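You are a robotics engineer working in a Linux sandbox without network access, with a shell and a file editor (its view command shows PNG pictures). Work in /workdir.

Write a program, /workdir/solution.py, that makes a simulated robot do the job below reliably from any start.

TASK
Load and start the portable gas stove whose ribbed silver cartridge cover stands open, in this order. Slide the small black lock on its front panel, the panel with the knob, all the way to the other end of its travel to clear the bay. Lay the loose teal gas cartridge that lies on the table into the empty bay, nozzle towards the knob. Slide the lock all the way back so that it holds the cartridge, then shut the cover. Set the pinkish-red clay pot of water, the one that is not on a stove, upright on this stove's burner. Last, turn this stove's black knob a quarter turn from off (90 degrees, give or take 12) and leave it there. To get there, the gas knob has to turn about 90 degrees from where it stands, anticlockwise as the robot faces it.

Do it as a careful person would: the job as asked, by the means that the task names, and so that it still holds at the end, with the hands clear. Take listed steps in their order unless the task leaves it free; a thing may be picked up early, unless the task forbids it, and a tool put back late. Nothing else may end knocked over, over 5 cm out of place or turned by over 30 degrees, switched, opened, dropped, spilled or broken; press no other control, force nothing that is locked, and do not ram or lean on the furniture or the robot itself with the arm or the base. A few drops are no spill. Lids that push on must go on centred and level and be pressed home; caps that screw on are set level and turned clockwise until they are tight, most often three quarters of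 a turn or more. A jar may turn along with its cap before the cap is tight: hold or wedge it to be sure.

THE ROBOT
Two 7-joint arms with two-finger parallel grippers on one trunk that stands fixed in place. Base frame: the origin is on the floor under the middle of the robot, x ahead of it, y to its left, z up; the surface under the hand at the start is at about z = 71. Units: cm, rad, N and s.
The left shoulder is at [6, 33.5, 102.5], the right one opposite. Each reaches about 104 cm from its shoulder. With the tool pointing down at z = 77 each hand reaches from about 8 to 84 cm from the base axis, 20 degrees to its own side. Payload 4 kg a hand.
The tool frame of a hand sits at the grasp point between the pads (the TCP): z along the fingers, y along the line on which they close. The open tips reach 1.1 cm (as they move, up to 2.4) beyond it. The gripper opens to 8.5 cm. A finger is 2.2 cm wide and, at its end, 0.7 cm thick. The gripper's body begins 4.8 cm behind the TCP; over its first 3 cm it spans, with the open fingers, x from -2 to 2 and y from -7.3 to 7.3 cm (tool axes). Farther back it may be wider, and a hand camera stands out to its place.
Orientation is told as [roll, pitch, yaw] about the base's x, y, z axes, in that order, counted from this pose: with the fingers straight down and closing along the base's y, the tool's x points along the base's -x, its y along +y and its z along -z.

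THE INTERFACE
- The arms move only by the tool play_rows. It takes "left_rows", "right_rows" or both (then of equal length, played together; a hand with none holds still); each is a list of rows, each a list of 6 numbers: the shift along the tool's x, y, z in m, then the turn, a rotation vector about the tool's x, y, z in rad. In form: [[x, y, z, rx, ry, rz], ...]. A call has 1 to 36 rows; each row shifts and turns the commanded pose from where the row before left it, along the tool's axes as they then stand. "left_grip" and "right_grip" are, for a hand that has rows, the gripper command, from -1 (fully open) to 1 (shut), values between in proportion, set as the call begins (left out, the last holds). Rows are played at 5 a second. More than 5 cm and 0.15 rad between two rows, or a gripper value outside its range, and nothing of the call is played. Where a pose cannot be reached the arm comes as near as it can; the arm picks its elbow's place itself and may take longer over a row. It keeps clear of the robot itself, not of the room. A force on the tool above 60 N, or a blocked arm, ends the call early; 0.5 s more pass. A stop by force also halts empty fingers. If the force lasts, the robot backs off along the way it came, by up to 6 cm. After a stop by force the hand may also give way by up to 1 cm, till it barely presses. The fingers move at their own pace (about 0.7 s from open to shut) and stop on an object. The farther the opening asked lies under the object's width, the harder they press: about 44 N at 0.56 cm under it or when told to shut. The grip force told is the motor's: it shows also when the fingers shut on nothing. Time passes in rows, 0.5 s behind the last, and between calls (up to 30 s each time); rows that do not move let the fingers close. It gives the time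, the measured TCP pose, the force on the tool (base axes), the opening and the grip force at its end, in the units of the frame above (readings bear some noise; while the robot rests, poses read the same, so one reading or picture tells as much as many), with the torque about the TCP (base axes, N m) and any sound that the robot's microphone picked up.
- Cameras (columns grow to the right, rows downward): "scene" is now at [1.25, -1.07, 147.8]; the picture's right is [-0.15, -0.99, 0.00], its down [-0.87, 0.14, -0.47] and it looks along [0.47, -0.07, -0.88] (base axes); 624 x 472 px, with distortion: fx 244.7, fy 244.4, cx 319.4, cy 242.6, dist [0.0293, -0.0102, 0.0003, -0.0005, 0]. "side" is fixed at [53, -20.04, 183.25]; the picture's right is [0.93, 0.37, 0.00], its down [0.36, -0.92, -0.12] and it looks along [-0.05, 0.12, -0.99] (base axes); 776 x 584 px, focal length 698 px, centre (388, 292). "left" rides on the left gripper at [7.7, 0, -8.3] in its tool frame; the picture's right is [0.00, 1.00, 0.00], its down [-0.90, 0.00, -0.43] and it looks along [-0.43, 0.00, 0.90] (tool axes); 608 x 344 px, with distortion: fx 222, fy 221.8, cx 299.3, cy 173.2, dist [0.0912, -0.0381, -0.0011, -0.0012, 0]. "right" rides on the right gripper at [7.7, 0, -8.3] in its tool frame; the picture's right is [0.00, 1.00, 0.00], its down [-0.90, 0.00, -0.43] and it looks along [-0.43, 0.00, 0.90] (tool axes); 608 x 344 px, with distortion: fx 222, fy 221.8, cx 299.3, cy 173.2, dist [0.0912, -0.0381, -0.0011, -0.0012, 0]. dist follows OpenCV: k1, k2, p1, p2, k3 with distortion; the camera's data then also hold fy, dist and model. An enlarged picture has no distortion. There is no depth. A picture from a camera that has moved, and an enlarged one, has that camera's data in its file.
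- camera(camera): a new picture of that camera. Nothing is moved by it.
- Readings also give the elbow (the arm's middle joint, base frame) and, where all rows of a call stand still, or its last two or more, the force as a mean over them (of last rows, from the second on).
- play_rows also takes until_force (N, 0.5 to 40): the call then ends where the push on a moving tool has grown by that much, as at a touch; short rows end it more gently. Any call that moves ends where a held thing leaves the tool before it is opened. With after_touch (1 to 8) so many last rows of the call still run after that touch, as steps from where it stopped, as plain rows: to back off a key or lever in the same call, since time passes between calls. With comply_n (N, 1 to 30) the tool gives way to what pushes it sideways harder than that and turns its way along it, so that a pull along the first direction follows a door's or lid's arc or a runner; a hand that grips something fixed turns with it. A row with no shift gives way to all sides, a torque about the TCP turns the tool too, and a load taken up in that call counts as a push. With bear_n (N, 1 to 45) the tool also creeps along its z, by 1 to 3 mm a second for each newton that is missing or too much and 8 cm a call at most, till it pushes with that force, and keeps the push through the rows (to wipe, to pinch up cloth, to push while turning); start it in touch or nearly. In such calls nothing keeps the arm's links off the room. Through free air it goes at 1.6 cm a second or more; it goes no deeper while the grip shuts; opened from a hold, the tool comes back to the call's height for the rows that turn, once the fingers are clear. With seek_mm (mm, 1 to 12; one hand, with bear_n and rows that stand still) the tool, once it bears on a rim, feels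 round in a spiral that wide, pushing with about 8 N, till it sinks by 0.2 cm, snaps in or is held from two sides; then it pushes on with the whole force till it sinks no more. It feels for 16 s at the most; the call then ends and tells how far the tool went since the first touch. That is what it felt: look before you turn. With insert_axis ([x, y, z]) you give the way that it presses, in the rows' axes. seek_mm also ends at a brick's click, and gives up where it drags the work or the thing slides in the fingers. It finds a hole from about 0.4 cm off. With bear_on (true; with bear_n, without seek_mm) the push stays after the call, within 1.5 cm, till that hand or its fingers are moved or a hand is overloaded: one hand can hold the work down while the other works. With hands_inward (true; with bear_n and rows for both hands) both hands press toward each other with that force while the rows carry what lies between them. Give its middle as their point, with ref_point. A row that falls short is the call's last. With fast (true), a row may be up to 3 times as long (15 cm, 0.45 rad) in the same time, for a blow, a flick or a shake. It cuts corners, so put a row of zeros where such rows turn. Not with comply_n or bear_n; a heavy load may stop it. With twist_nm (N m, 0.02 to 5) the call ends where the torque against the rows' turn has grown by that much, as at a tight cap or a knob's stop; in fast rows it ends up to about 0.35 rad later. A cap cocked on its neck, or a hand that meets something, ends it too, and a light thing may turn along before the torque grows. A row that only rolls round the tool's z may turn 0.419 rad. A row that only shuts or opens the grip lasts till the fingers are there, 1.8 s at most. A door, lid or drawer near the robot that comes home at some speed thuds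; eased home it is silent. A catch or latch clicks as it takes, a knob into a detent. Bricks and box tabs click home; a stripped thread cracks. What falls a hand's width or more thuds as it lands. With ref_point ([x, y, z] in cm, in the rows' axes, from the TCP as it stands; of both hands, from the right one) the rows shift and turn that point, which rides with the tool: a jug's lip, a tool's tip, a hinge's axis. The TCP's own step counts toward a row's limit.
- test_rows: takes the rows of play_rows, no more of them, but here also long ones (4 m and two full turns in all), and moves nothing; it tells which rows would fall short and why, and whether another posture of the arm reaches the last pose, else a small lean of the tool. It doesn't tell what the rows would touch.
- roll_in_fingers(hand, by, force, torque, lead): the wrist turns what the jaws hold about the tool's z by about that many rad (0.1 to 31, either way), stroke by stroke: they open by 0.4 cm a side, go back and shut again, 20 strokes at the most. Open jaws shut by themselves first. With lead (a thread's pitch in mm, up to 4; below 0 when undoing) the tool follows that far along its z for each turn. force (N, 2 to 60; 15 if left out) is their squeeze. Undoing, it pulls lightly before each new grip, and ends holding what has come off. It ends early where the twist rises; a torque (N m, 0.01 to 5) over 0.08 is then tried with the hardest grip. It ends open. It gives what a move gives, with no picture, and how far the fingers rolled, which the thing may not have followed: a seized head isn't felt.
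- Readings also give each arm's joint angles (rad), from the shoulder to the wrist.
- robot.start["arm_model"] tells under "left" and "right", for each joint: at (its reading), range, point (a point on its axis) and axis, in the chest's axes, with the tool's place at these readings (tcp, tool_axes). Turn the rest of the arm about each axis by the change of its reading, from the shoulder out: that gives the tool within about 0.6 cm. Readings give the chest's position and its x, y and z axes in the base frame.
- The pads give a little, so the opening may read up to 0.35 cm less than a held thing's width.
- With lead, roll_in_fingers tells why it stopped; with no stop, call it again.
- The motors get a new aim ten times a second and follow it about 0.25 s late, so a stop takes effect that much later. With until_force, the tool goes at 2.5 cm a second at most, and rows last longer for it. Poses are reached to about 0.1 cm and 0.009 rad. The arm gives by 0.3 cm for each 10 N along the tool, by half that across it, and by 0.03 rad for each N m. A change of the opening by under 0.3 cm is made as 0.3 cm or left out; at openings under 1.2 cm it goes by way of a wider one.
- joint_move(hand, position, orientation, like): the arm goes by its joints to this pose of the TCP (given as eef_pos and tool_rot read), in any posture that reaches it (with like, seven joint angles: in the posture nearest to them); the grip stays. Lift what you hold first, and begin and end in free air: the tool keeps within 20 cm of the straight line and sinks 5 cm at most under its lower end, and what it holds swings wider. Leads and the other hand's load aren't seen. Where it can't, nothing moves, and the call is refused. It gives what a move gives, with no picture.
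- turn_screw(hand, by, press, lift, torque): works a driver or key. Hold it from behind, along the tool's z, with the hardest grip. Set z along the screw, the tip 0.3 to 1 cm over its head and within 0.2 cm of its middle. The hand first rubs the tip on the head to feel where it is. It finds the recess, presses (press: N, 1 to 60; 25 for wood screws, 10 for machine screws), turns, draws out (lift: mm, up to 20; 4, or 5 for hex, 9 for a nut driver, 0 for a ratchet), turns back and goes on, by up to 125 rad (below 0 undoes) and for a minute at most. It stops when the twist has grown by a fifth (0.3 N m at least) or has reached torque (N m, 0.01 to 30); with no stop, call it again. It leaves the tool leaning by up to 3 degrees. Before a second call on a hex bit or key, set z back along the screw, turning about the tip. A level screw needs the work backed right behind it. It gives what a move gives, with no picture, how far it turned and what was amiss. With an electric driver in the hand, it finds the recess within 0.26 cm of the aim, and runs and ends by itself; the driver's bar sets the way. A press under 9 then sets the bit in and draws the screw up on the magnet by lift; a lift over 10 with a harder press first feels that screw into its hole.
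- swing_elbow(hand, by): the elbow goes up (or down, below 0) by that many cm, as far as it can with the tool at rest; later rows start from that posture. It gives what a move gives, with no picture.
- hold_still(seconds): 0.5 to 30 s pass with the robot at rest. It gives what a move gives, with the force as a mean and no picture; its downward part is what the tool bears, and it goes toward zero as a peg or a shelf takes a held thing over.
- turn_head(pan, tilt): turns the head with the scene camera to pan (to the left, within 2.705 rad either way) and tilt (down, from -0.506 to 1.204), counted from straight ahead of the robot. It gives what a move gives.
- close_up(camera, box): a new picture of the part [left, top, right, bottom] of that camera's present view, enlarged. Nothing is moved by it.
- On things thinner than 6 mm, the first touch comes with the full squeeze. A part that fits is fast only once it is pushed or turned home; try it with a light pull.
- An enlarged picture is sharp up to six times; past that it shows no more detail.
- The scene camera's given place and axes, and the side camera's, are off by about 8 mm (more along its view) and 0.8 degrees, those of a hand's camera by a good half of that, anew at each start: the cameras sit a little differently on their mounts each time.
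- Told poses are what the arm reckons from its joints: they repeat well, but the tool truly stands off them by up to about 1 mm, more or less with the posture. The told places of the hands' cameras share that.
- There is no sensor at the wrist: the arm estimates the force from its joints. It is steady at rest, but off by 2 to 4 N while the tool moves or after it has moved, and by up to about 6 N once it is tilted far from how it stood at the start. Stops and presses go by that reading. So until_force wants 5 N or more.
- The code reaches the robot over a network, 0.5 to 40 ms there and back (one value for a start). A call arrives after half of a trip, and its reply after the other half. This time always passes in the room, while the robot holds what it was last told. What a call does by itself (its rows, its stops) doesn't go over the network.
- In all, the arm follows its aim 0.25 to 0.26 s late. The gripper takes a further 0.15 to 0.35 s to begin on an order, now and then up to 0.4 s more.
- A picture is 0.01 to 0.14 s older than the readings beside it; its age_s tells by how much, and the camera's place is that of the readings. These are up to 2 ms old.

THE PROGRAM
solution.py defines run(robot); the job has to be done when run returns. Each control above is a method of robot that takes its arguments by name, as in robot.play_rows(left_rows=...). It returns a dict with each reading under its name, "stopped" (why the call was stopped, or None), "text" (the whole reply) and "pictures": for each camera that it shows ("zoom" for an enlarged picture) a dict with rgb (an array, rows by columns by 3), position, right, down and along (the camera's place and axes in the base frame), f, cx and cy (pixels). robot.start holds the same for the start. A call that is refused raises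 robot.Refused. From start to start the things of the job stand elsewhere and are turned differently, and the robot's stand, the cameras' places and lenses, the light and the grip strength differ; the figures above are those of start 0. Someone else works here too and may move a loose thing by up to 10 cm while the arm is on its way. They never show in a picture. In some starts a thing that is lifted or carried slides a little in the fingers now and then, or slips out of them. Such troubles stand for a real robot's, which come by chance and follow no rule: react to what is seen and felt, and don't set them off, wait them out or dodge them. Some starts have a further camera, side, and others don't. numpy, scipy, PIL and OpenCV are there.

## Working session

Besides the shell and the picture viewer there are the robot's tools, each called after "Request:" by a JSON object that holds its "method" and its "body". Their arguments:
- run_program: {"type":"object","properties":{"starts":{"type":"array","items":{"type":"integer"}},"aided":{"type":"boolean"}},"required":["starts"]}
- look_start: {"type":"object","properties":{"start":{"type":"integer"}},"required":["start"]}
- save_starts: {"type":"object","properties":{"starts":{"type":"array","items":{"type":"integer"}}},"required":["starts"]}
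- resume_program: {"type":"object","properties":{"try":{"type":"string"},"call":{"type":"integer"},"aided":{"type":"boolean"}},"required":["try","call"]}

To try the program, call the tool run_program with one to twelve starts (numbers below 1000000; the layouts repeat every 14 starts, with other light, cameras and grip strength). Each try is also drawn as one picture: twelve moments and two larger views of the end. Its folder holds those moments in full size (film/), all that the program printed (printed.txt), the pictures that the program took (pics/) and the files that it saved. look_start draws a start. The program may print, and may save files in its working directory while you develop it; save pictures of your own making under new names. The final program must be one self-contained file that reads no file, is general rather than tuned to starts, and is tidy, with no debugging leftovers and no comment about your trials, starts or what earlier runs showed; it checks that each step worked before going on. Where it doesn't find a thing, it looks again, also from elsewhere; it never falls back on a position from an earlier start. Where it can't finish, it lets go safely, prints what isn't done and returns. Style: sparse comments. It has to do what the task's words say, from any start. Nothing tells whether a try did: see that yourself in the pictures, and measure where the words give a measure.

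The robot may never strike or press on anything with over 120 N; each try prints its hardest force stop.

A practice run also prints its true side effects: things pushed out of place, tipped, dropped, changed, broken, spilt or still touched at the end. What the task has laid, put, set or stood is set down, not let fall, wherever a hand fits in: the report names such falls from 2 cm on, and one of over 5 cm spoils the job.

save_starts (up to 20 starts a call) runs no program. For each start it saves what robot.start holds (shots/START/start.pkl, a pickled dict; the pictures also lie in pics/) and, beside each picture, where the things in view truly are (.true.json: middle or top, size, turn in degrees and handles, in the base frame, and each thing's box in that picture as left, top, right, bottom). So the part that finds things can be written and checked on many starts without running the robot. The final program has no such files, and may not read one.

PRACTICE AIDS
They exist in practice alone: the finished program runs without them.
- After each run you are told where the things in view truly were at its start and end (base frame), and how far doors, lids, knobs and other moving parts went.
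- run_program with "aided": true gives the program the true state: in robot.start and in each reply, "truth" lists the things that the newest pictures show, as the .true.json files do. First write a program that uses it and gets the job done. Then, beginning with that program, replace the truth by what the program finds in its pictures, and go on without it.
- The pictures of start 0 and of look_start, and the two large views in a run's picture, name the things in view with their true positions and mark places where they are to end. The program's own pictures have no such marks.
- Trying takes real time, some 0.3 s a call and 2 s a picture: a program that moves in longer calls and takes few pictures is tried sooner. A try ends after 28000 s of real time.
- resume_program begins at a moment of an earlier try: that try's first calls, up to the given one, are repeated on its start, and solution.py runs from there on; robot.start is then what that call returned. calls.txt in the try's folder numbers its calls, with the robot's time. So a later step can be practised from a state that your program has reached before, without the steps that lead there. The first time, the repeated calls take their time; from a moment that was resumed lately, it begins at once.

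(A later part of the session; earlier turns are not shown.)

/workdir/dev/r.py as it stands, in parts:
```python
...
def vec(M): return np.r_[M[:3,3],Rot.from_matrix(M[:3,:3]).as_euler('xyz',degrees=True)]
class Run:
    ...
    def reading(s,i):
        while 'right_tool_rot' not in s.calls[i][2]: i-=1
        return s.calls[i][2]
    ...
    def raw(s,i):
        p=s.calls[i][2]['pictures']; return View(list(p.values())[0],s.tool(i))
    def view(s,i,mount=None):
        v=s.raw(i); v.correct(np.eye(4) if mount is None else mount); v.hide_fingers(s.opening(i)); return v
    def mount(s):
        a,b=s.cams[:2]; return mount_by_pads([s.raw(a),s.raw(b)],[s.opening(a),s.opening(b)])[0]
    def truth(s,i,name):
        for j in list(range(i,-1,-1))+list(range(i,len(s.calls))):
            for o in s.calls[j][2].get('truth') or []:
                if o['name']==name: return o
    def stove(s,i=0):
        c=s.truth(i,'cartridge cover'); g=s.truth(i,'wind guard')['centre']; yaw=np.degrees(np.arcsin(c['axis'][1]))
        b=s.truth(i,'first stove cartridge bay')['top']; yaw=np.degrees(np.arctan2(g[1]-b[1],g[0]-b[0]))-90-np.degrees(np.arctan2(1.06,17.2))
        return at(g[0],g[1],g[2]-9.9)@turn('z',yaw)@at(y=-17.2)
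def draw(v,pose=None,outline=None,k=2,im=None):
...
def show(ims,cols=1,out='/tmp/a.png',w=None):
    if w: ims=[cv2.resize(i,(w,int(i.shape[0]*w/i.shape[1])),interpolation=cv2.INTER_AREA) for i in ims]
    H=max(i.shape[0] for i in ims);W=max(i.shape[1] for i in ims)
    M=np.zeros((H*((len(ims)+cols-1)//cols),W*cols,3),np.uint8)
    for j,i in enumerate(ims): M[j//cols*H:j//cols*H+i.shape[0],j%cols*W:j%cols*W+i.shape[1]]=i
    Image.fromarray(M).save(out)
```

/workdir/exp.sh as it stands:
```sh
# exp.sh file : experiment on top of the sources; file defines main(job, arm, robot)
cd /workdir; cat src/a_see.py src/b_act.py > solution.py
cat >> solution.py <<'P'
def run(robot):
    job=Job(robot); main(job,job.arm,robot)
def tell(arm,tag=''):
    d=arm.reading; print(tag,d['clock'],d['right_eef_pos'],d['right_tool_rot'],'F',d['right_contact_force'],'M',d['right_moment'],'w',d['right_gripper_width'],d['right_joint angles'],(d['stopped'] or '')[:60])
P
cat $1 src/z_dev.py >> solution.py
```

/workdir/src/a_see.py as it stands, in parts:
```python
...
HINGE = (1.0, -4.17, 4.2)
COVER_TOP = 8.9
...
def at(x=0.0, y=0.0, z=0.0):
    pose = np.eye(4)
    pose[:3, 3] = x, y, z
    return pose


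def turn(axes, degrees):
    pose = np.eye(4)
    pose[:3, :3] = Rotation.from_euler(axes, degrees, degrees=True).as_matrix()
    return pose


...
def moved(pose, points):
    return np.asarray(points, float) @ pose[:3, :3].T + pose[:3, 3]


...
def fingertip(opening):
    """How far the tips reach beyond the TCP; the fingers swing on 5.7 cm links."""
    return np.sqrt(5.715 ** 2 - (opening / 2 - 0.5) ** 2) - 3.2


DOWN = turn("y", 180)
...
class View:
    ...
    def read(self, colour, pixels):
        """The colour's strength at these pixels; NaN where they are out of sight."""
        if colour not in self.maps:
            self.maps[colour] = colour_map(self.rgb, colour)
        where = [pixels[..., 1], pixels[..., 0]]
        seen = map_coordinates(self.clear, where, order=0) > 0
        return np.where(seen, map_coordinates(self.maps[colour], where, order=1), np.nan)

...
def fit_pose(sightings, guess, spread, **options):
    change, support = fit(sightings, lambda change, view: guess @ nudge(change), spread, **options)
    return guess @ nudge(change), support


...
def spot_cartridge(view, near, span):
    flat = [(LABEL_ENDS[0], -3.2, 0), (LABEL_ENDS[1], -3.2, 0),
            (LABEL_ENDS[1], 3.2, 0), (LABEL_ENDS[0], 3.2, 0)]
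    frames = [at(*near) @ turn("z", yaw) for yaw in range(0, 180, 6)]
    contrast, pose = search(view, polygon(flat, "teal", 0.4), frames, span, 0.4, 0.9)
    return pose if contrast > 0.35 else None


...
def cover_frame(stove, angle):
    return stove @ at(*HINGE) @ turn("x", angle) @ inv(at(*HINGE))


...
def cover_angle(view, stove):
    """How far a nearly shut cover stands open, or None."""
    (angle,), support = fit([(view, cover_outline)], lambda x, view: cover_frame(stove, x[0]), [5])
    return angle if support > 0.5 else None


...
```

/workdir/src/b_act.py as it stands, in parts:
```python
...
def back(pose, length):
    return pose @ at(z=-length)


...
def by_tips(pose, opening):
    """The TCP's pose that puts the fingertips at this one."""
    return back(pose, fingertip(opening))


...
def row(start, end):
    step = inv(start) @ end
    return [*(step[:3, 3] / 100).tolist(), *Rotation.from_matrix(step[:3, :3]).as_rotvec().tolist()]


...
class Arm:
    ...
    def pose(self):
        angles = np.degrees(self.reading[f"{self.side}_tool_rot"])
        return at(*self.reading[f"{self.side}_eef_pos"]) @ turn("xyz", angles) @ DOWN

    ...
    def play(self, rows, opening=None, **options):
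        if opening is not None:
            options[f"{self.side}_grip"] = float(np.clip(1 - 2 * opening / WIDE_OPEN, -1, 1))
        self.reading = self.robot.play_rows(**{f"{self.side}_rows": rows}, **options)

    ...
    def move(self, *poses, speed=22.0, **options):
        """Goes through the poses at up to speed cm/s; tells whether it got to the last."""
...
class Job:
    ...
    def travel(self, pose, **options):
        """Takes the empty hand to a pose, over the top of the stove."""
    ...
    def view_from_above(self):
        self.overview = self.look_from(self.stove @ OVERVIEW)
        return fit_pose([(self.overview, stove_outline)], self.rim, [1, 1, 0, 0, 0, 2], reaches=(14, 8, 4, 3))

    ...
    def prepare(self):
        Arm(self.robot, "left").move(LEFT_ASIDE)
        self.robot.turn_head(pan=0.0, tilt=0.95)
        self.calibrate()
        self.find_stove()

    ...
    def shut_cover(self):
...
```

```bash
cd /workdir && python - <<'P'
exec(open('dev/r.py').read())
r=Run('028_start108')
for i in (0,54):
  for n in ('cartridge cover',):
    print(r.truth(i,n))
S=r.stove(54); print(vec(S))
c=r.truth(54,'cartridge cover')
for k,v in c.items():
    try: print(k, moved(inv(S),v))
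    except Exception: pass
ims=[]
for i in (54,103,r.cams[-1]):
    ims.append(cv2.resize(r.raw(i).rgb,None,fx=2,fy=2,interpolation=cv2.INTER_CUBIC))
show(ims[:2])
P
grep -n "held thing" runs/028_start108/log.txt | cut -c1-150; X='fit_pose' ./lg 028_start108 '#127' 200 | grep -B14 -A3 "held thing"
```

```text
{'name': 'cartridge cover', 'centre': [56.8, -4.2, 77.3], 'handles': [[56.7, -4.5, 75.3]], 'moves': 'turns', 'axis': [1.0, 0.08, 0.0], 'pivot': [55.4, -0.1, 75.2], 'now': 100.0, 'shut_open': [0.0, 100.0]}
{'name': 'cartridge cover', 'centre': [56.2, 2.8, 78.9], 'handles': [[56.3, 0.9, 79.6]], 'moves': 'turns', 'axis': [1.0, 0.08, 0.0], 'pivot': [55.4, -0.1, 75.2], 'now': -0.0, 'shut_open': [0.0, 100.0]}
[55.07  4.05 71.    0.    0.    4.56]
centre [ 1.03 -1.34  7.9 ]
handles [[ 0.98 -3.24  8.6 ]]
axis [-54.21   0.33 -71.  ]
pivot [ 0.   -4.17  4.2 ]
63: 60.4 #49   rows 11  [63.67, 0.45, 95.28] F [0.1, -1.3, -0.8] w 2.71 q [0.1, 0.8, -0.6, 1.2, 0.3, 0.9, 2.6] stopped in row 10 (right hand): the hel
91: 91.2 #68   rows 11  [67.66, -20.52, 77.56] F [-0.9, -1.0, -0.2] w 0.0 q [0.9, 1.0, 0.7, 1.8, 0.3, 0.0, 0.3] stopped in row 9 (right hand): the hel
323:321.7 #215   rows 12  [63.55, 0.57, 95.42] F [0.2, -0.4, 1.4] w 4.76 q [0.1, 0.8, -0.7, 1.2, 0.3, 0.9, 2.6] stopped in row 11 (right hand): the he
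305.5 #205 lock_place 9.60
305.5 #205 == slide_lock None
307.0 #207   rows 4 {g -1.0} [68.84, -17.51, 94.23] F [1.2, -1.4, -0.4] w 8.51 
308.5 #208   rows 5  [68.84, -17.65, 85.64] F [0.4, 0.2, 0.3] w 8.51 
308.5 #209   camera right
308.5 #209 == cartridge_still_there [61.07 -18.04 74.39 | 0.0 0.0 -176.4]
313.5 #210   rows 11 {uf: 10} [68.78, -17.48, 75.71] F [1.5, -1.3, 0.5] w 8.51 
315.3 #211   rows 1 {g 1.0} [68.81, -17.48, 75.75] F [1.1, -0.2, 0.5] w 6.44 
315.3 #211 == grasp_cartridge True
316.6 #212   rows 4  [68.8, -17.55, 78.71] F [0.8, -0.1, -3.9] w 6.44 
316.6 #213   camera right cartridge=([58.9, -18.2, 75.4], 98.0, 101)
316.6 #213 == cartridge_in_hand [6.98 -0.01 2.64 | 180.0 -11.1 0.1]
316.6 #213 == take_cartridge True
319.2 #214   rows 10  [68.88, -17.49, 94.2] F [0.5, 0.6, -4.0] w 6.44 
321.7 #215   rows 12  [63.55, 0.57, 95.42] F [0.2, -0.4, 1.4] w 4.76 STOP 11 held thing left the tool; the commanded pose is now th
323.2 #216   rows 1 {g -1.0} [63.55, 0.56, 95.42] F [0.5, -0.6, 1.5] w 8.51 
325.5 #217   rows 9  [62.05, -2.64, 103.73] F [-0.9, -1.2, -0.6] w 8.51 
325.5 #217 == let_go NoneTraceback (most recent call last):
  File "<stdin>", line 13, in <module>
  File "<string>", line 19, in raw
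IndexError: list index out of range
```

View /tmp/a.png

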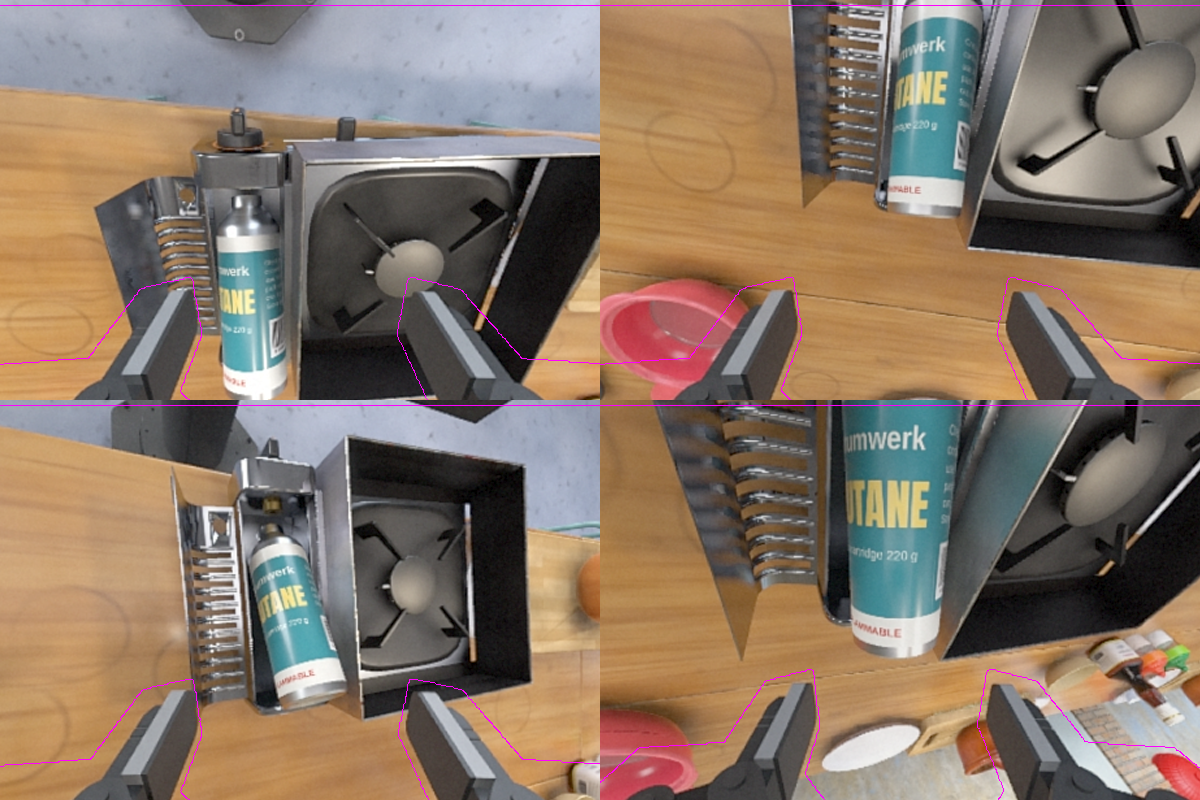

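```bash
cd /workdir && python - <<'P'
exec(open('dev/r.py').read())
r=Run('028_start108')
print(r.cams)
ims=[]
for i in (54,107):
    ims.append(cv2.resize(r.raw(i).rgb,None,fx=2,fy=2,interpolation=cv2.INTER_CUBIC))
show(ims[:2])
P
./lg 028_start108 '#127' 400 | grep -v "  rows" | grep -E "camera right c|see_cart|view_cart|still|in_hand|shift|lay_" | cut -c1-150
```

```text
[6, 8, 12, 15, 19, 23, 34, 38, 43, 47, 54, 59, 65, 74, 79, 84, 98, 102, 107, 111, 114, 116, 130, 134, 139, 143, 146, 148, 162, 166, 171, 181, 185, 190, 200, 204, 209, 213, 220, 225, 230, 244, 248, 253, 263, 267, 272, 282, 286, 291, 301]
198.6 #130   camera right cartridge=([58.6, -18.7, 74.2], 94.0, 90)
203.3 #134 see_cartridge ([61.25 -18.53 74.37 | 0.0 0.0 4.3] 0.99)
203.3 #134 == view_cartridge [58.69 -18.72 74.37 | 0.0 0.0 -175.7]
206.1 #139 == cartridge_still_there [58.76 -18.68 74.33 | 0.0 0.0 -175.7]
214.3 #143   camera right cartridge=([58.6, -18.8, 77.2], 94.0, 90)
214.3 #143 == cartridge_in_hand [7.79 -0.01 1.32 | -180.0 0.0 0.1]
219.8 #146   camera right cartridge=([56.1, 1.1, 91.5], 126.0, 108)
219.8 #146 == cartridge_in_hand [7.71 0.11 2.30 | 179.9 -8.2 1.5]
221.4 #148   camera right cartridge=([55.8, 2.1, 85.4], 117.0, 101)
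221.4 #148 == cartridge_in_hand [7.51 0.13 2.37 | 179.9 -6.4 2.3]
227.9 #152 == lay_cartridge None
247.0 #162   camera right cartridge=([58.6, -18.7, 74.2], 95.0, 90)
251.7 #166 see_cartridge ([61.27 -18.54 74.37 | 0.0 0.0 4.5] 1.00)
251.7 #166 == view_cartridge [58.71 -18.75 74.37 | 0.0 0.0 -175.5]
254.8 #171 == cartridge_still_there [58.69 -18.72 74.40 | 0.0 0.0 -175.4]
262.9 #174 == shift_cartridge None
273.5 #181   camera right cartridge=([58.6, -18.7, 74.2], 94.0, 90)
278.2 #185 see_cartridge ([61.29 -18.56 74.38 | 0.0 0.0 3.8] 1.00)
278.2 #185 == view_cartridge [58.73 -18.73 74.38 | 0.0 0.0 -176.2]
281.7 #190 == cartridge_still_there [58.72 -18.78 74.37 | 0.0 0.0 -176.2]
290.0 #193 == shift_cartridge None
300.6 #200   camera right cartridge=([58.7, -18.2, 74.3], 94.0, 90)
305.5 #204 see_cartridge ([63.59 -17.93 74.42 | 0.0 0.0 3.7] 0.87)
305.5 #204 == view_cartridge [61.03 -18.09 74.42 | 0.0 0.0 -176.3]
308.5 #209 == cartridge_still_there [61.07 -18.04 74.39 | 0.0 0.0 -176.4]
316.6 #213   camera right cartridge=([58.9, -18.2, 75.4], 98.0, 101)
316.6 #213 == cartridge_in_hand [6.98 -0.01 2.64 | 180.0 -11.1 0.1]
327.8 #220   camera right cartridge=([73.7, -28.4, 74.2], 155.0, 90) guard=([53.7, 21.2, 80.9], -85.0, 0)
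333.7 #225 see_cartridge ([74.85 -26.09 74.42 | 0.0 0.0 65.2] 1.00)
333.7 #225 == view_cartridge [73.78 -28.41 74.42 | 0.0 0.0 -114.8]
341.9 #230 == cartridge_still_there [73.92 -28.33 74.44 | 0.0 0.0 -114.7]
350.1 #233 == shift_cartridge None
376.8 #244   camera right cartridge=([58.5, -18.4, 74.3], 94.0, 90)
381.4 #248 see_cartridge ([61.21 -18.26 74.42 | 0.0 0.0 4.2] 1.00)
381.4 #248 == view_cartridge [58.66 -18.45 74.42 | 0.0 0.0 -175.8]
385.0 #253 == cartridge_still_there [58.62 -18.42 74.46 | 0.0 0.0 -175.8]
393.3 #256 == shift_cartridge None
404.4 #263   camera right cartridge=([58.6, -17.9, 74.3], 95.0, 90)
408.9 #267 see_cartridge ([61.25 -17.65 74.40 | 0.0 0.0 4.5] 1.00)
408.9 #267 == view_cartridge [58.70 -17.85 74.40 | 0.0 0.0 -175.5]
412.1 #272 == cartridge_still_there [58.68 -17.85 74.48 | 0.0 0.0 -175.5]
420.4 #275 == shift_cartridge None
431.0 #282   camera right cartridge=([58.7, -18.5, 74.3], 94.0, 90)
435.7 #286 see_cartridge ([61.33 -18.34 74.44 | 0.0 0.0 4.2] 1.00)
435.7 #286 == view_cartridge [58.77 -18.52 74.44 | 0.0 0.0 -175.8]
439.0 #291 == cartridge_still_there [58.75 -18.51 74.45 | 0.0 0.0 -176.0]
447.1 #294 == shift_cartridge None
457.4 #301   camera right cartridge=([58.7, -18.6, 74.2], 95.0, 90)
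```

View /tmp/a.png

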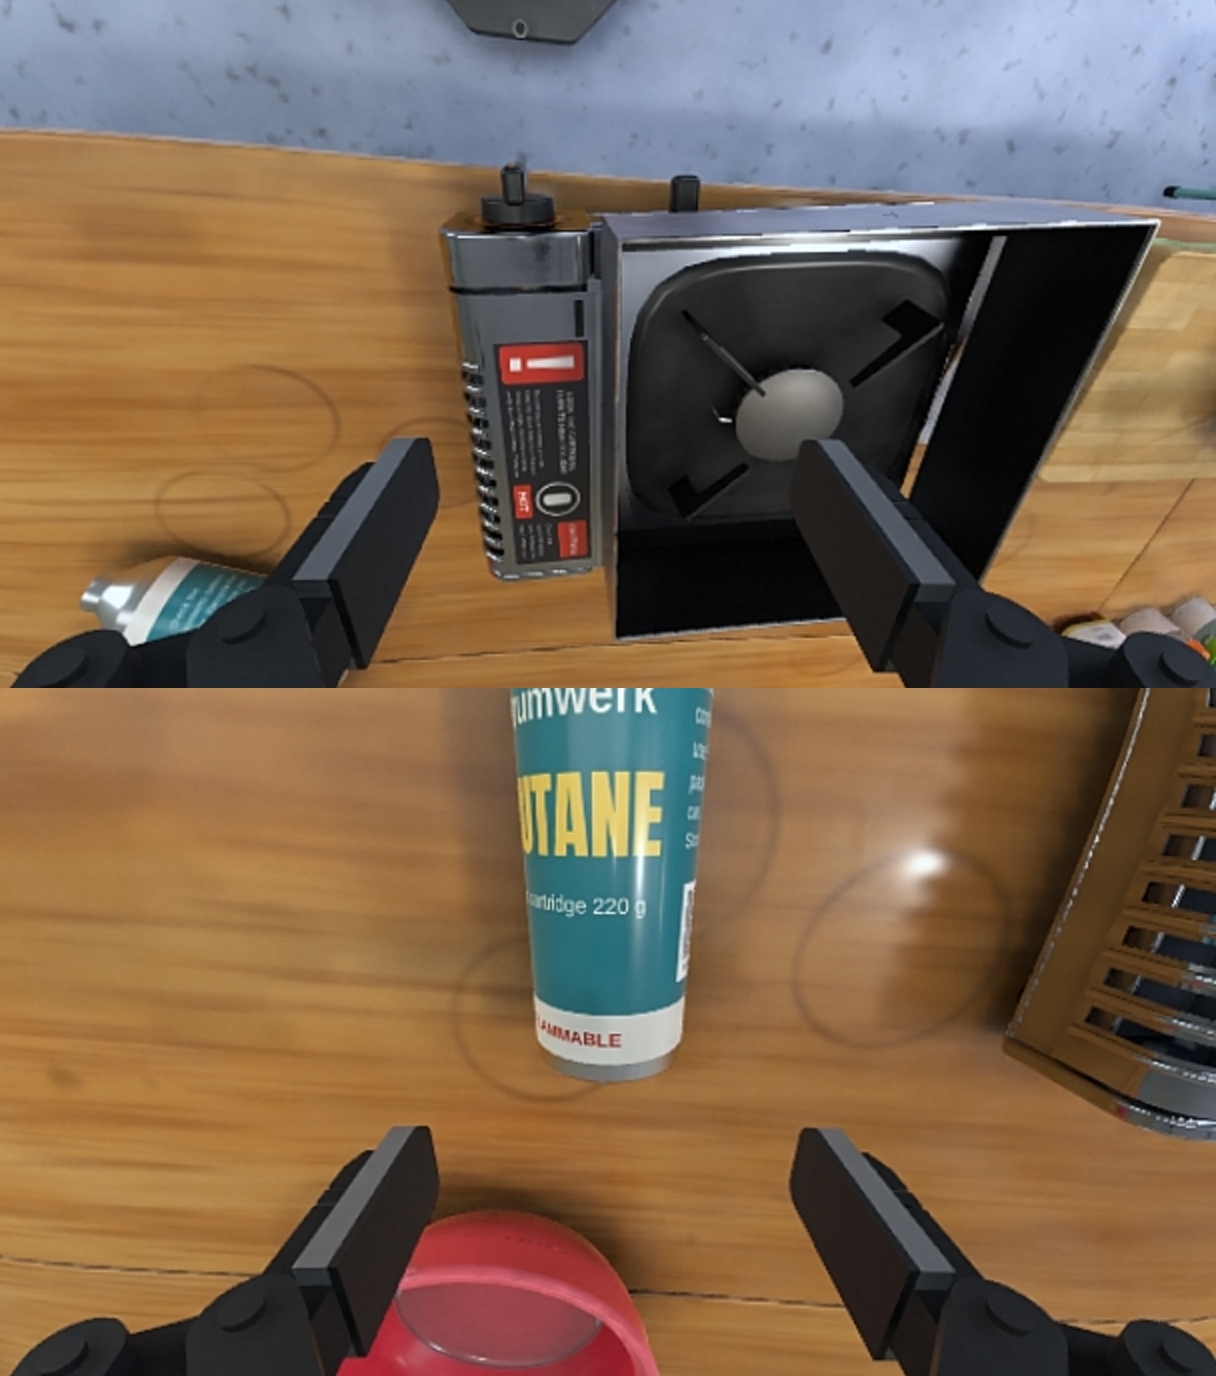

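```bash
cd /workdir && grep -E "== (shut_cover|prepare)" runs/028_start101/log.txt; grep -n "cover_angle" runs/028_start101/log.txt; sed -n '95,104p' runs/028_start101/calls.txt | cut -c1-120
cat > /tmp/e.py <<'P'
def main(job,arm,robot):
    job.prepare()
    for y0,end,lean in ((-2.6,30,0),(-2.6,60,10)):
        def dragging(angle, gap=0.0):
            point = moved(inv(job.stove)@cover_frame(job.stove, angle), (HINGE[0], y0, COVER_TOP + gap))
            return by_tips(job.stove @ at(*point) @ turn("x",lean) @ DOWN, 0)
        job.travel(dragging(0,2),opening=0)
        arm.move(dragging(0,-0.6),speed=3,until_force=5); tell(arm,'touch'); print((inv(job.stove)@arm.pose@at(z=fingertip(0)))[:3,3])
        path=[dragging(a) for a in np.arange(0,end+1,3)]
        arm.play([row(a,b) for a,b in zip(path,path[1:])],bear_n=6); tell(arm,'drag'); print((inv(job.stove)@arm.pose@at(z=fingertip(0)))[:3,3], truth(robot,'cartridge cover')['now'])
        arm.move(at(z=4)@arm.pose,speed=6); print('after',truth(robot,'cartridge cover')['now'])
        job.view_from_above(); print('later',truth(robot,'cartridge cover')['now'])
        job.shut_cover()
P
sh exp.sh /tmp/e.py
```

```text
 22.6 #23 == prepare None
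106.1 #79 == shut_cover None
106:106.1 #79 cover_angle 0.21
95 128.2 s camera
96 135.4 s play_rows
97 135.4 s camera
98 137.3 s play_rows
99 137.3 s camera
100 140.8 s play_rows
101 142.9 s play_rows
102 145.2 s play_rows
103 145.2 s test_rows
104 148.5 s play_rows
```

```bash
cd /workdir && grep -E "^[0-9]+ 10[0-9]\.[0-9] s" runs/028_start101/calls.txt
```

```text
74 101.0 s play_rows
75 102.7 s play_rows
76 104.4 s play_rows
77 104.4 s test_rows
78 106.1 s play_rows
79 106.1 s camera
80 106.2 s camera
81 106.3 s test_rows
```

Request:
{"method": "resume_program", "body": {"try": "028_start101", "call": 78, "aided": true}}

```text
start 101: the program crashed; ended at 137 s after 28 calls; force stops 0; side effects: none; picture: runs/029_start101/film.png
truly, at the start (base frame, cm): cartridge lock middle [38.9, 11.1, 78.2], slid to 4.2 (shut 0.0, open 4.2); gas cartridge middle [47.9, -12.0, 74.2], turned -90.0 degrees; first stove cartridge bay top [46.1, 9.2, 72.9], turned -85.0 degrees; cartridge cover middle [46.8, 0.8, 77.3], turned to 100.0 degrees (shut 0.0, open 100.0); clay pot middle [80.1, -14.2, 74.5], turned -83.0 degrees; first stove burner top [43.7, 26.2, 80.9], turned -85.0 degrees; gas knob middle [31.0, 7.9, 76.1], turned to 0.0 degrees (shut 0.0, open 100.0); wind guard middle [43.7, 26.2, 80.9], turned -85.0 degrees; gas stove middle [44.0, 21.4, 76.0], turned -85.0 degrees; folded hand towel middle [41.1, 48.1, 72.2], its own corners [[31.7, 53.3, 71.3], [31.6, 52.5, 71.9], [30.7, 51.6, 72.4], [32.3, 53.4, 73.0]], 27% lying open
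truly, at the end (base frame, cm): cartridge lock middle [38.9, 11.1, 78.2], slid to 4.2 (shut 0.0, open 4.2); gas cartridge middle [46.1, 8.9, 76.2], turned -86.0 degrees; cartridge cover middle [46.2, 7.8, 78.9], turned to -0.0 degrees (shut 0.0, open 100.0); clay pot middle [80.1, -14.2, 74.5], turned -83.0 degrees; first stove burner top [43.7, 26.2, 80.9], turned -85.0 degrees; gas knob middle [31.0, 7.9, 76.1], turned to 0.0 degrees (shut 0.0, open 100.0); gas stove middle [44.0, 21.4, 76.0], turned -85.0 degrees; wind guard middle [43.7, 26.2, 80.9], turned -85.0 degrees; wooden pestle middle [43.1, 72.2, 85.1], turned -100.0 degrees; folded hand towel middle [41.1, 48.1, 72.2], its own corners [[31.7, 53.3, 71.3], [31.6, 52.5, 71.9], [30.7, 51.6, 72.4], [32.3, 53.4, 73.0]], 27% lying open
truly, parts that move: cartridge lock slides from 0 (shut) to 42 (open) mm: 42 at the start, -0 to 42 on the way, 42 at the end; cartridge cover turns from 0 (shut) to 100 (open) degrees: 100 at the start, -0 to 100 on the way, -0 at the end; gas knob turns from 0 (shut) to 100 (open) degrees: 0 at the start, 0 to 0 on the way, 0 at the end
touch 134.2 [46.46, 6.41, 82.35] [0.002, 0.0, 0.075] F [1.1, 0.0, 1.6] M [-0.08, 0.13, 0.01] w 0.0 [0.485, 0.894, -0.548, 1.347, 0.49, 1.035, 2.1] stopped in row 8 (right hand): the force on the tool changed
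[ 1.04730051 -2.62807075  8.81117533]
drag 136.7 [46.68, 3.89, 81.11] [0.003, 0.0, 0.075] F [1.4, 1.0, 1.5] M [-0.07, 0.26, -0.05] w 0.0 [0.438, 0.881, -0.546, 1.426, 0.504, 0.972, 2.11] 
Traceback (most recent call last):
  File "solution.py", line 1252, in run
    try: _run(rec)
         ~~~~^^^^^
  File "solution.py", line 1184, in run
    job=Job(robot); main(job,job.arm,robot)
                    ~~~~^^^^^^^^^^^^^^^^^^^
  File "solution.py", line 1196, in main
    arm.play([row(a,b) for a,b in zip(path,path[1:])],bear_n=6); tell(arm,'drag'); print((inv(job.stove)@arm.pose@at(z=fingertip(0)))[:3,3], truth(robot,'cartridge cover')['now'])
                                                                                                                                             ^^^^^
NameError: name 'truth' is not defined
```

```bash
cd /workdir && python - <<'P'
s=open('dev/drop.py').read()
i=s.index('def main')
open('dev/drop.py','w').write(s[i:])
e=open('exp.sh').read()
e=e.replace("def tell(arm", s[:i]+"def tell(arm")
open('exp.sh','w').write(e)
P
cat exp.sh; cat > /tmp/e.py <<'P'
def main(job,arm,robot):
    job.prepare()
    for y0,end,lean,f in ((-2.6,30,0,6),(-2.6,30,0,12),(-3.2,30,0,8),(-3.2,30,20,8),(-3.2,30,-15,8)):
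        def dragging(angle, gap=0.0):
            point = moved(inv(job.stove)@cover_frame(job.stove, angle), (HINGE[0], y0, COVER_TOP + gap))
            return by_tips(job.stove @ at(*point) @ turn("x",lean) @ DOWN, 0)
        job.travel(dragging(0,2),opening=0)
        arm.move(dragging(0,-1),speed=3,until_force=5); print(y0,lean,f,(inv(job.stove)@arm.pose@at(z=fingertip(0)))[:3,3].round(2))
        path=[dragging(a) for a in np.arange(0,end+1,3)]
        arm.play([row(a,b) for a,b in zip(path,path[1:])],bear_n=f); print('  ',arm.reading['right_contact_force'],(inv(job.stove)@arm.pose@at(z=fingertip(0)))[:3,3].round(2), truth(robot,'cartridge cover')['now'])
        arm.move(at(z=4)@arm.pose,speed=6); a=truth(robot,'cartridge cover')['now']; print('   after',a)
        if a>3: job.shut_cover()
P
sh exp.sh /tmp/e.py
```

```text
# exp.sh file : experiment on top of the sources; file defines main(job, arm, robot)
cd /workdir; cat src/a_see.py src/b_act.py > solution.py
cat >> solution.py <<'P'
def run(robot):
    job=Job(robot); main(job,job.arm,robot)
def truth(robot,name):
    for c in ('scene','right','side'):
        try: t=robot._r.camera(camera=c)['truth']
        except Exception: continue
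        o=[o for o in t if o['name']==name]
        if o: return o[0]
def tell(arm,tag=''):
    d=arm.reading; print(tag,d['clock'],d['right_eef_pos'],d['right_tool_rot'],'F',d['right_contact_force'],'M',d['right_moment'],'w',d['right_gripper_width'],d['right_joint angles'],(d['stopped'] or '')[:60])
P
cat $1 src/z_dev.py >> solution.py
```

Request:
{"method": "resume_program", "body": {"try": "028_start101", "call": 78, "aided": true}}

```text
start 101: the program ran to its end; ended at 182 s after 67 calls; force stops 0; side effects: none; picture: runs/030_start101/film.png
truly, at the start (base frame, cm): cartridge lock middle [38.9, 11.1, 78.2], slid to 4.2 (shut 0.0, open 4.2); gas cartridge middle [47.9, -12.0, 74.2], turned -90.0 degrees; first stove cartridge bay top [46.1, 9.2, 72.9], turned -85.0 degrees; cartridge cover middle [46.8, 0.8, 77.3], turned to 100.0 degrees (shut 0.0, open 100.0); clay pot middle [80.1, -14.2, 74.5], turned -83.0 degrees; first stove burner top [43.7, 26.2, 80.9], turned -85.0 degrees; gas knob middle [31.0, 7.9, 76.1], turned to 0.0 degrees (shut 0.0, open 100.0); wind guard middle [43.7, 26.2, 80.9], turned -85.0 degrees; gas stove middle [44.0, 21.4, 76.0], turned -85.0 degrees; folded hand towel middle [41.1, 48.1, 72.2], its own corners [[31.7, 53.3, 71.3], [31.6, 52.5, 71.9], [30.7, 51.6, 72.4], [32.3, 53.4, 73.0]], 27% lying open
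truly, at the end (base frame, cm): cartridge lock middle [38.9, 11.1, 78.2], slid to 4.2 (shut 0.0, open 4.2); gas cartridge middle [46.1, 8.9, 76.2], turned -86.0 degrees; cartridge cover middle [46.2, 7.8, 78.9], turned to -0.0 degrees (shut 0.0, open 100.0); clay pot middle [80.1, -14.2, 74.5], turned -83.0 degrees; first stove burner top [43.7, 26.2, 80.9], turned -85.0 degrees; gas knob middle [31.0, 7.9, 76.1], turned to 0.0 degrees (shut 0.0, open 100.0); gas stove middle [44.0, 21.4, 76.0], turned -85.0 degrees; wind guard middle [43.7, 26.2, 80.9], turned -85.0 degrees; wooden pestle middle [43.1, 72.2, 85.1], turned -100.0 degrees; folded hand towel middle [41.1, 48.1, 72.2], its own corners [[31.7, 53.3, 71.3], [31.6, 52.5, 71.9], [30.7, 51.6, 72.4], [32.3, 53.4, 73.0]], 27% lying open
truly, parts that move: cartridge lock slides from 0 (shut) to 42 (open) mm: 42 at the start, 42 to 42 on the way, 42 at the end; cartridge cover turns from 0 (shut) to 100 (open) degrees: 100 at the start, -0 to 100 on the way, -0 at the end; gas knob turns from 0 (shut) to 100 (open) degrees: 0 at the start, 0 to 0 on the way, 0 at the end
-2.6 0 6 [ 0.98 -2.52  8.83]
   [0.3, 1.6, 1.6] [ 0.97 -5.16  7.54] -0.0
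   after -0.0
-2.6 0 12 [ 1.05 -2.63  8.85]
   [-1.3, 0.5, 1.8] [ 1.05 -5.19  6.96] -0.0
   after -0.0
-3.2 0 8 [ 1.   -3.14  8.66]
   [1.2, 1.0, 1.3] [ 1.01 -5.69  6.82] -0.0
   after -0.0
-3.2 20 8 [ 1.   -3.18  8.48]
   [0.8, 1.4, 3.5] [ 1.02 -4.92  6.39] -0.0
   after -0.0
-3.2 -15 8 [ 0.99 -3.19  8.82]
   [-0.5, 1.2, 0.8] [ 1.01 -6.21  6.77] -0.0
   after -0.0
```

```bash
cd /workdir && grep -h "heard" runs/028_start10[1-7]/log.txt | cut -c1-40,100-260 | head -20; cat > /tmp/e.py <<'P'
def main(job,arm,robot):
    job.prepare()
    for y0,lean,f in ((-2.2,0,12),(-2.2,25,12)):
        def dragging(angle, gap=0.0):
            point = moved(inv(job.stove)@cover_frame(job.stove, angle), (HINGE[0], y0, COVER_TOP + gap))
            return by_tips(job.stove @ at(*point) @ turn("x",lean) @ DOWN, 0)
        job.travel(dragging(0,2),opening=0)
        arm.move(dragging(0,-1),speed=3,until_force=5); print(y0,lean,f,(inv(job.stove)@arm.pose@at(z=fingertip(0)))[:3,3].round(2))
        arm.play([[0.]*6]*5,bear_n=f); print('  ',arm.reading['right_contact_force'],(inv(job.stove)@arm.pose@at(z=fingertip(0)))[:3,3].round(2))
        for a in range(0,24,3):
            arm.play([row(dragging(a),dragging(a+1.5)),row(dragging(a+1.5),dragging(a+3)),[0.]*6,[0.]*6],bear_n=f); print('  ',arm.reading['right_contact_force'],(inv(job.stove)@arm.pose@at(z=fingertip(0)))[:3,3].round(2), truth(robot,'cartridge cover')['now'])
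        arm.move(at(z=4)@arm.pose,speed=6); a=truth(robot,'cartridge cover')['now']; print('   after',a)
        if a>3: job.shut_cover()
P
sh exp.sh /tmp/e.py
```

```text
101.0 #74   rows 22 {'until_force': 12} 0.8, 1.6, 0.4, 0.6, 2.3]  heard: thud
 99.6 #74   rows 22 {'until_force': 12}  -1.0, 1.6, 0.6, 0.7, 2.3]  heard: thud
100.6 #74   rows 22 {'until_force': 12} .1, -1.1, 1.6, 0.7, 0.7, 2.2]  heard: thud
127.9 #93   rows 22 {'until_force': 12} -0.8, 1.5, 0.4, 0.7, 2.4]  heard: thud
125.3 #91   rows 22 {'until_force': 12}  -0.9, 1.6, 0.5, 0.7, 2.4]  heard: thud
107.6 #82   rows 22 {'until_force': 12} , -1.1, 1.8, 0.8, 0.7, 2.1]  heard: thud
102.5 #74   rows 22 {'until_force': 12} -1.0, 1.6, 0.6, 0.7, 2.3]  heard: thud
```

Request:
{"method": "resume_program", "body": {"try": "028_start101", "call": 78, "aided": true}}

```text
start 101: the program ran to its end; ended at 169 s after 70 calls; force stops 0; side effects: none; picture: runs/031_start101/film.png
truly, at the start (base frame, cm): cartridge lock middle [38.9, 11.1, 78.2], slid to 4.2 (shut 0.0, open 4.2); gas cartridge middle [47.9, -12.0, 74.2], turned -90.0 degrees; first stove cartridge bay top [46.1, 9.2, 72.9], turned -85.0 degrees; cartridge cover middle [46.8, 0.8, 77.3], turned to 100.0 degrees (shut 0.0, open 100.0); clay pot middle [80.1, -14.2, 74.5], turned -83.0 degrees; first stove burner top [43.7, 26.2, 80.9], turned -85.0 degrees; gas knob middle [31.0, 7.9, 76.1], turned to 0.0 degrees (shut 0.0, open 100.0); wind guard middle [43.7, 26.2, 80.9], turned -85.0 degrees; gas stove middle [44.0, 21.4, 76.0], turned -85.0 degrees; folded hand towel middle [41.1, 48.1, 72.2], its own corners [[31.7, 53.3, 71.3], [31.6, 52.5, 71.9], [30.7, 51.6, 72.4], [32.3, 53.4, 73.0]], 27% lying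 open
truly, at the end (base frame, cm): cartridge lock middle [38.9, 11.1, 78.2], slid to 4.2 (shut 0.0, open 4.2); gas cartridge middle [46.1, 8.9, 76.2], turned -85.0 degrees; cartridge cover middle [46.2, 7.8, 78.9], turned to -0.0 degrees (shut 0.0, open 100.0); clay pot middle [80.1, -14.2, 74.5], turned -83.0 degrees; first stove burner top [43.7, 26.2, 80.9], turned -85.0 degrees; gas knob middle [31.0, 7.9, 76.1], turned to 0.0 degrees (shut 0.0, open 100.0); gas stove middle [44.0, 21.4, 76.0], turned -85.0 degrees; wind guard middle [43.7, 26.2, 80.9], turned -85.0 degrees; wooden pestle middle [43.1, 72.2, 85.1], turned -100.0 degrees; folded hand towel middle [41.1, 48.1, 72.2], its own corners [[31.7, 53.3, 71.3], [31.6, 52.5, 71.9], [30.7, 51.6, 72.4], [32.3, 53.4, 73.0]], 27% lying open
truly, parts that move: cartridge lock slides from 0 (shut) to 42 (open) mm: 42 at the start, 42 to 42 on the way, 42 at the end; cartridge cover turns from 0 (shut) to 100 (open) degrees: 100 at the start, -0 to 100 on the way, -0 at the end; gas knob turns from 0 (shut) to 100 (open) degrees: 0 at the start, 0 to 0 on the way, 0 at the end
-2.2 0 12 [ 1.   -2.19  8.86]
   [-2.5, -3.0, 13.1] [ 1.   -2.17  8.84]
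   [-1.5, 0.3, 10.6] [ 1.   -2.17  8.84] -0.0
   [-2.0, 3.8, 11.1] [ 1.   -2.17  8.84] -0.0
   [-2.7, 4.6, 11.4] [ 1.   -2.31  8.89] 1.4
   [-2.0, 5.9, 12.5] [ 1.   -2.51  8.97] 3.8
   [-2.9, 6.0, 10.9] [ 1.02 -2.85  9.05] 7.3
   [-2.5, 4.5, 12.7] [ 1.   -3.06  9.1 ] 9.7
   [0.4, 2.5, 12.4] [ 1.02 -3.51  9.2 ] 14.6
   [-0.9, 2.6, 12.7] [ 1.02 -3.8   9.26] 17.9
   after -0.0
-2.2 25 12 [ 0.94 -2.21  8.92]
   [-2.2, -4.6, 10.7] [ 0.95 -2.2   8.91]
   [-2.4, -3.7, 12.1] [ 0.95 -2.22  8.9 ] -0.0
   [-0.9, -1.2, 12.4] [ 0.99 -2.27  8.92] -0.0
   [-1.5, 0.0, 13.3] [ 0.99 -2.32  8.88] -0.0
   [-0.9, -1.0, 13.2] [ 1.06 -2.5   8.79] -0.0
   [0.8, 0.0, 12.5] [ 1.09 -2.75  8.66] -0.0
   [-0.1, 0.3, 13.4] [ 1.13 -2.89  8.58] -0.0
   [-2.8, -1.5, 13.5] [ 1.1  -3.14  8.42] -0.0
   [-1.9, 0.4, 11.6] [ 1.12 -3.29  8.34] -0.0
   after -0.0
```

```bash
cd /workdir && cat > /tmp/e.py <<'P'
def main(job,arm,robot):
    job.prepare()
    for y0,f,end in ((-1.9,10,60),(-1.4,10,60),(-2.4,10,60),(-1.0,10,60),(-1.9,6,45)):
        def dragging(angle, gap=0.0):
            edge = cover_frame(job.stove, angle) @ at(HINGE[0], y0, COVER_TOP + gap)
            return by_tips(edge @ turn("zx", [-90,-15]) @ DOWN @ at(-1.1), 0)
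        job.travel(dragging(0,2),opening=0)
        arm.move(dragging(0,-1),speed=3,until_force=5); print(y0,f,(inv(job.stove)@arm.pose@at(1.1,0,fingertip(0)))[:3,3].round(2))
        arm.play([[0.]*6]*4,bear_n=f)
        for a0 in range(0,end,15):
            path=[dragging(a) for a in np.arange(a0,a0+15.1,1.5)]
            arm.play([row(a,b) for a,b in zip(path,path[1:])],bear_n=f); print('  ',arm.reading['right_contact_force'],(inv(dragging(a0+15))@arm.pose)[:3,3].round(2), truth(robot,'cartridge cover')['now'])
        arm.move(back(arm.pose,9),speed=6); a=truth(robot,'cartridge cover')['now']; print('   after',a)
        job.view_from_above(); a=truth(robot,'cartridge cover')['now']; print('   later',a, cover_angle(job.overview,job.stove))
        if a>3: job.shut_cover()
P
sh exp.sh /tmp/e.py
```

```text
(no output)
```

Request:
{"method": "resume_program", "body": {"try": "028_start101", "call": 78, "aided": true}}

```text
start 101: the program ran to its end; ended at 318 s after 148 calls; force stops 0; side effects: none; picture: runs/032_start101/film.png
truly, at the start (base frame, cm): cartridge lock middle [38.9, 11.1, 78.2], slid to 4.2 (shut 0.0, open 4.2); gas cartridge middle [47.9, -12.0, 74.2], turned -90.0 degrees; first stove cartridge bay top [46.1, 9.2, 72.9], turned -85.0 degrees; cartridge cover middle [46.8, 0.8, 77.3], turned to 100.0 degrees (shut 0.0, open 100.0); clay pot middle [80.1, -14.2, 74.5], turned -83.0 degrees; first stove burner top [43.7, 26.2, 80.9], turned -85.0 degrees; gas knob middle [31.0, 7.9, 76.1], turned to 0.0 degrees (shut 0.0, open 100.0); wind guard middle [43.7, 26.2, 80.9], turned -85.0 degrees; gas stove middle [44.0, 21.4, 76.0], turned -85.0 degrees; folded hand towel middle [41.1, 48.1, 72.2], its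 own corners [[31.7, 53.3, 71.3], [31.6, 52.5, 71.9], [30.7, 51.6, 72.4], [32.3, 53.4, 73.0]], 27% lying open
truly, at the end (base frame, cm): cartridge lock middle [38.9, 11.1, 78.2], slid to 4.2 (shut 0.0, open 4.2); gas cartridge middle [46.1, 8.9, 76.2], turned -85.0 degrees; cartridge cover middle [46.2, 7.8, 78.9], turned to -0.0 degrees (shut 0.0, open 100.0); clay pot middle [80.1, -14.2, 74.5], turned -83.0 degrees; first stove burner top [43.7, 26.2, 80.9], turned -85.0 degrees; gas knob middle [31.0, 7.9, 76.1], turned to 0.0 degrees (shut 0.0, open 100.0); wind guard middle [43.7, 26.2, 80.9], turned -85.0 degrees; gas stove middle [44.0, 21.4, 76.0], turned -85.0 degrees; wooden pestle middle [43.1, 72.2, 85.1], turned -100.0 degrees; folded hand towel middle [41.1, 48.1, 72.2], its own corners [[31.7, 53.3, 71.3], [31.6, 52.5, 71.9], [30.7, 51.6, 72.4], [32.3, 53.4, 73.0]], 27% lying open
truly, parts that move: cartridge lock slides from 0 (shut) to 42 (open) mm: 42 at the start, 42 to 42 on the way, 42 at the end; cartridge cover turns from 0 (shut) to 100 (open) degrees: 100 at the start, -0 to 100 on the way, -0 at the end; gas knob turns from 0 (shut) to 100 (open) degrees: 0 at the start, 0 to 0 on the way, 0 at the end
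-1.9 10 [ 1.03 -1.9   8.84]
   [-1.3, 2.8, 10.6] [0.19 0.06 0.24] 9.8
   [-1.5, 2.1, 8.7] [-0.26  0.14  0.18] 28.9
   [0.6, -1.0, 9.6] [-0.58  0.13  0.17] 47.2
   [-1.0, -1.6, 9.4] [-0.87  0.16  0.2 ] 65.1
   after 100.0
   later 100.0 None
-1.4 10 [ 0.98 -1.44  8.86]
   [1.1, 4.0, 9.1] [0.27 0.01 0.5 ] 3.9
   [-3.2, 1.7, 11.6] [-0.03  0.05  0.46] 21.3
   [-1.7, 1.6, 7.9] [-0.48  0.08  0.39] 40.4
   [-0.6, -4.4, 9.4] [-0.77  0.12  0.34] 58.9
   after 100.0
   later 100.0 None
-2.4 10 [ 1.03 -2.43  8.85]
   [0.5, 0.3, 1.6] [-0.22  0.05  0.83] -0.0
   [0.5, 0.7, 2.8] [-0.9   0.07  3.58] -0.0
   [1.2, 1.2, 2.0] [-2.17  0.05  5.82] -0.0
   [-0.8, 2.8, 17.4] [-3.23  0.08  6.19] -0.0
   after -0.0
   later -0.0 0.44141255831682014
-1.0 10 [ 1.02 -1.05  8.85]
   [-0.6, 6.3, 8.4] [0.15 0.02 0.67] 2.0
   [-0.7, 2.8, 13.9] [-0.12  0.04  0.59] 19.1
   [1.9, -1.7, 11.9] [-0.72  0.11  0.46] 40.2
   [-0.9, -2.8, 9.5] [-1.17  0.11  0.4 ] 59.7
   after 100.0
   later 100.0 None
-1.9 6 [ 0.92 -1.86  8.86]
   [-0.1, 2.0, 3.1] [-0.08 -0.02  0.93] -0.0
   [0.2, -0.4, 1.6] [-0.46 -0.06  2.1 ] -0.0
   [2.0, 1.2, 1.0] [-1.12 -0.03  3.24] -0.0
   after -0.0
   later -0.0 0.7405306413117061
```

```bash
cd /workdir && python - <<'P'
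exec(open('dev/r.py').read())
r=Run('028_start108'); m=r.mount()
v=r.view(204,m); v2=r.view(209,m)
g=spot_cartridge(v,np.array([58.7,-18.2,74.3]),18); print(vec(g))
p,s=fit_pose([(v,label_outline)],g,[1,1,1.5,0,10,4],reaches=(12,8,5,3,3)); print(vec(p),s)
q=at(61.03,-18.09,74.42)@turn('z',-176.3)
q2,s2=fit_pose([(v2,label_outline)],q,[1,1,.1,0,0,4],reaches=(12,6,3,3)); print(vec(q2),s2)
show([draw(v,p,label_outline),draw(v2,q2,label_outline)])
P
```

```text
[ 62.7 -17.8  74.3   0.    0.    0. ]
[ 62.18 -17.85  73.85   1.17  18.4    7.21] 0.65
[  61.84  -17.96   74.38    0.      0.   -176.23] 0.8831168831168831
```

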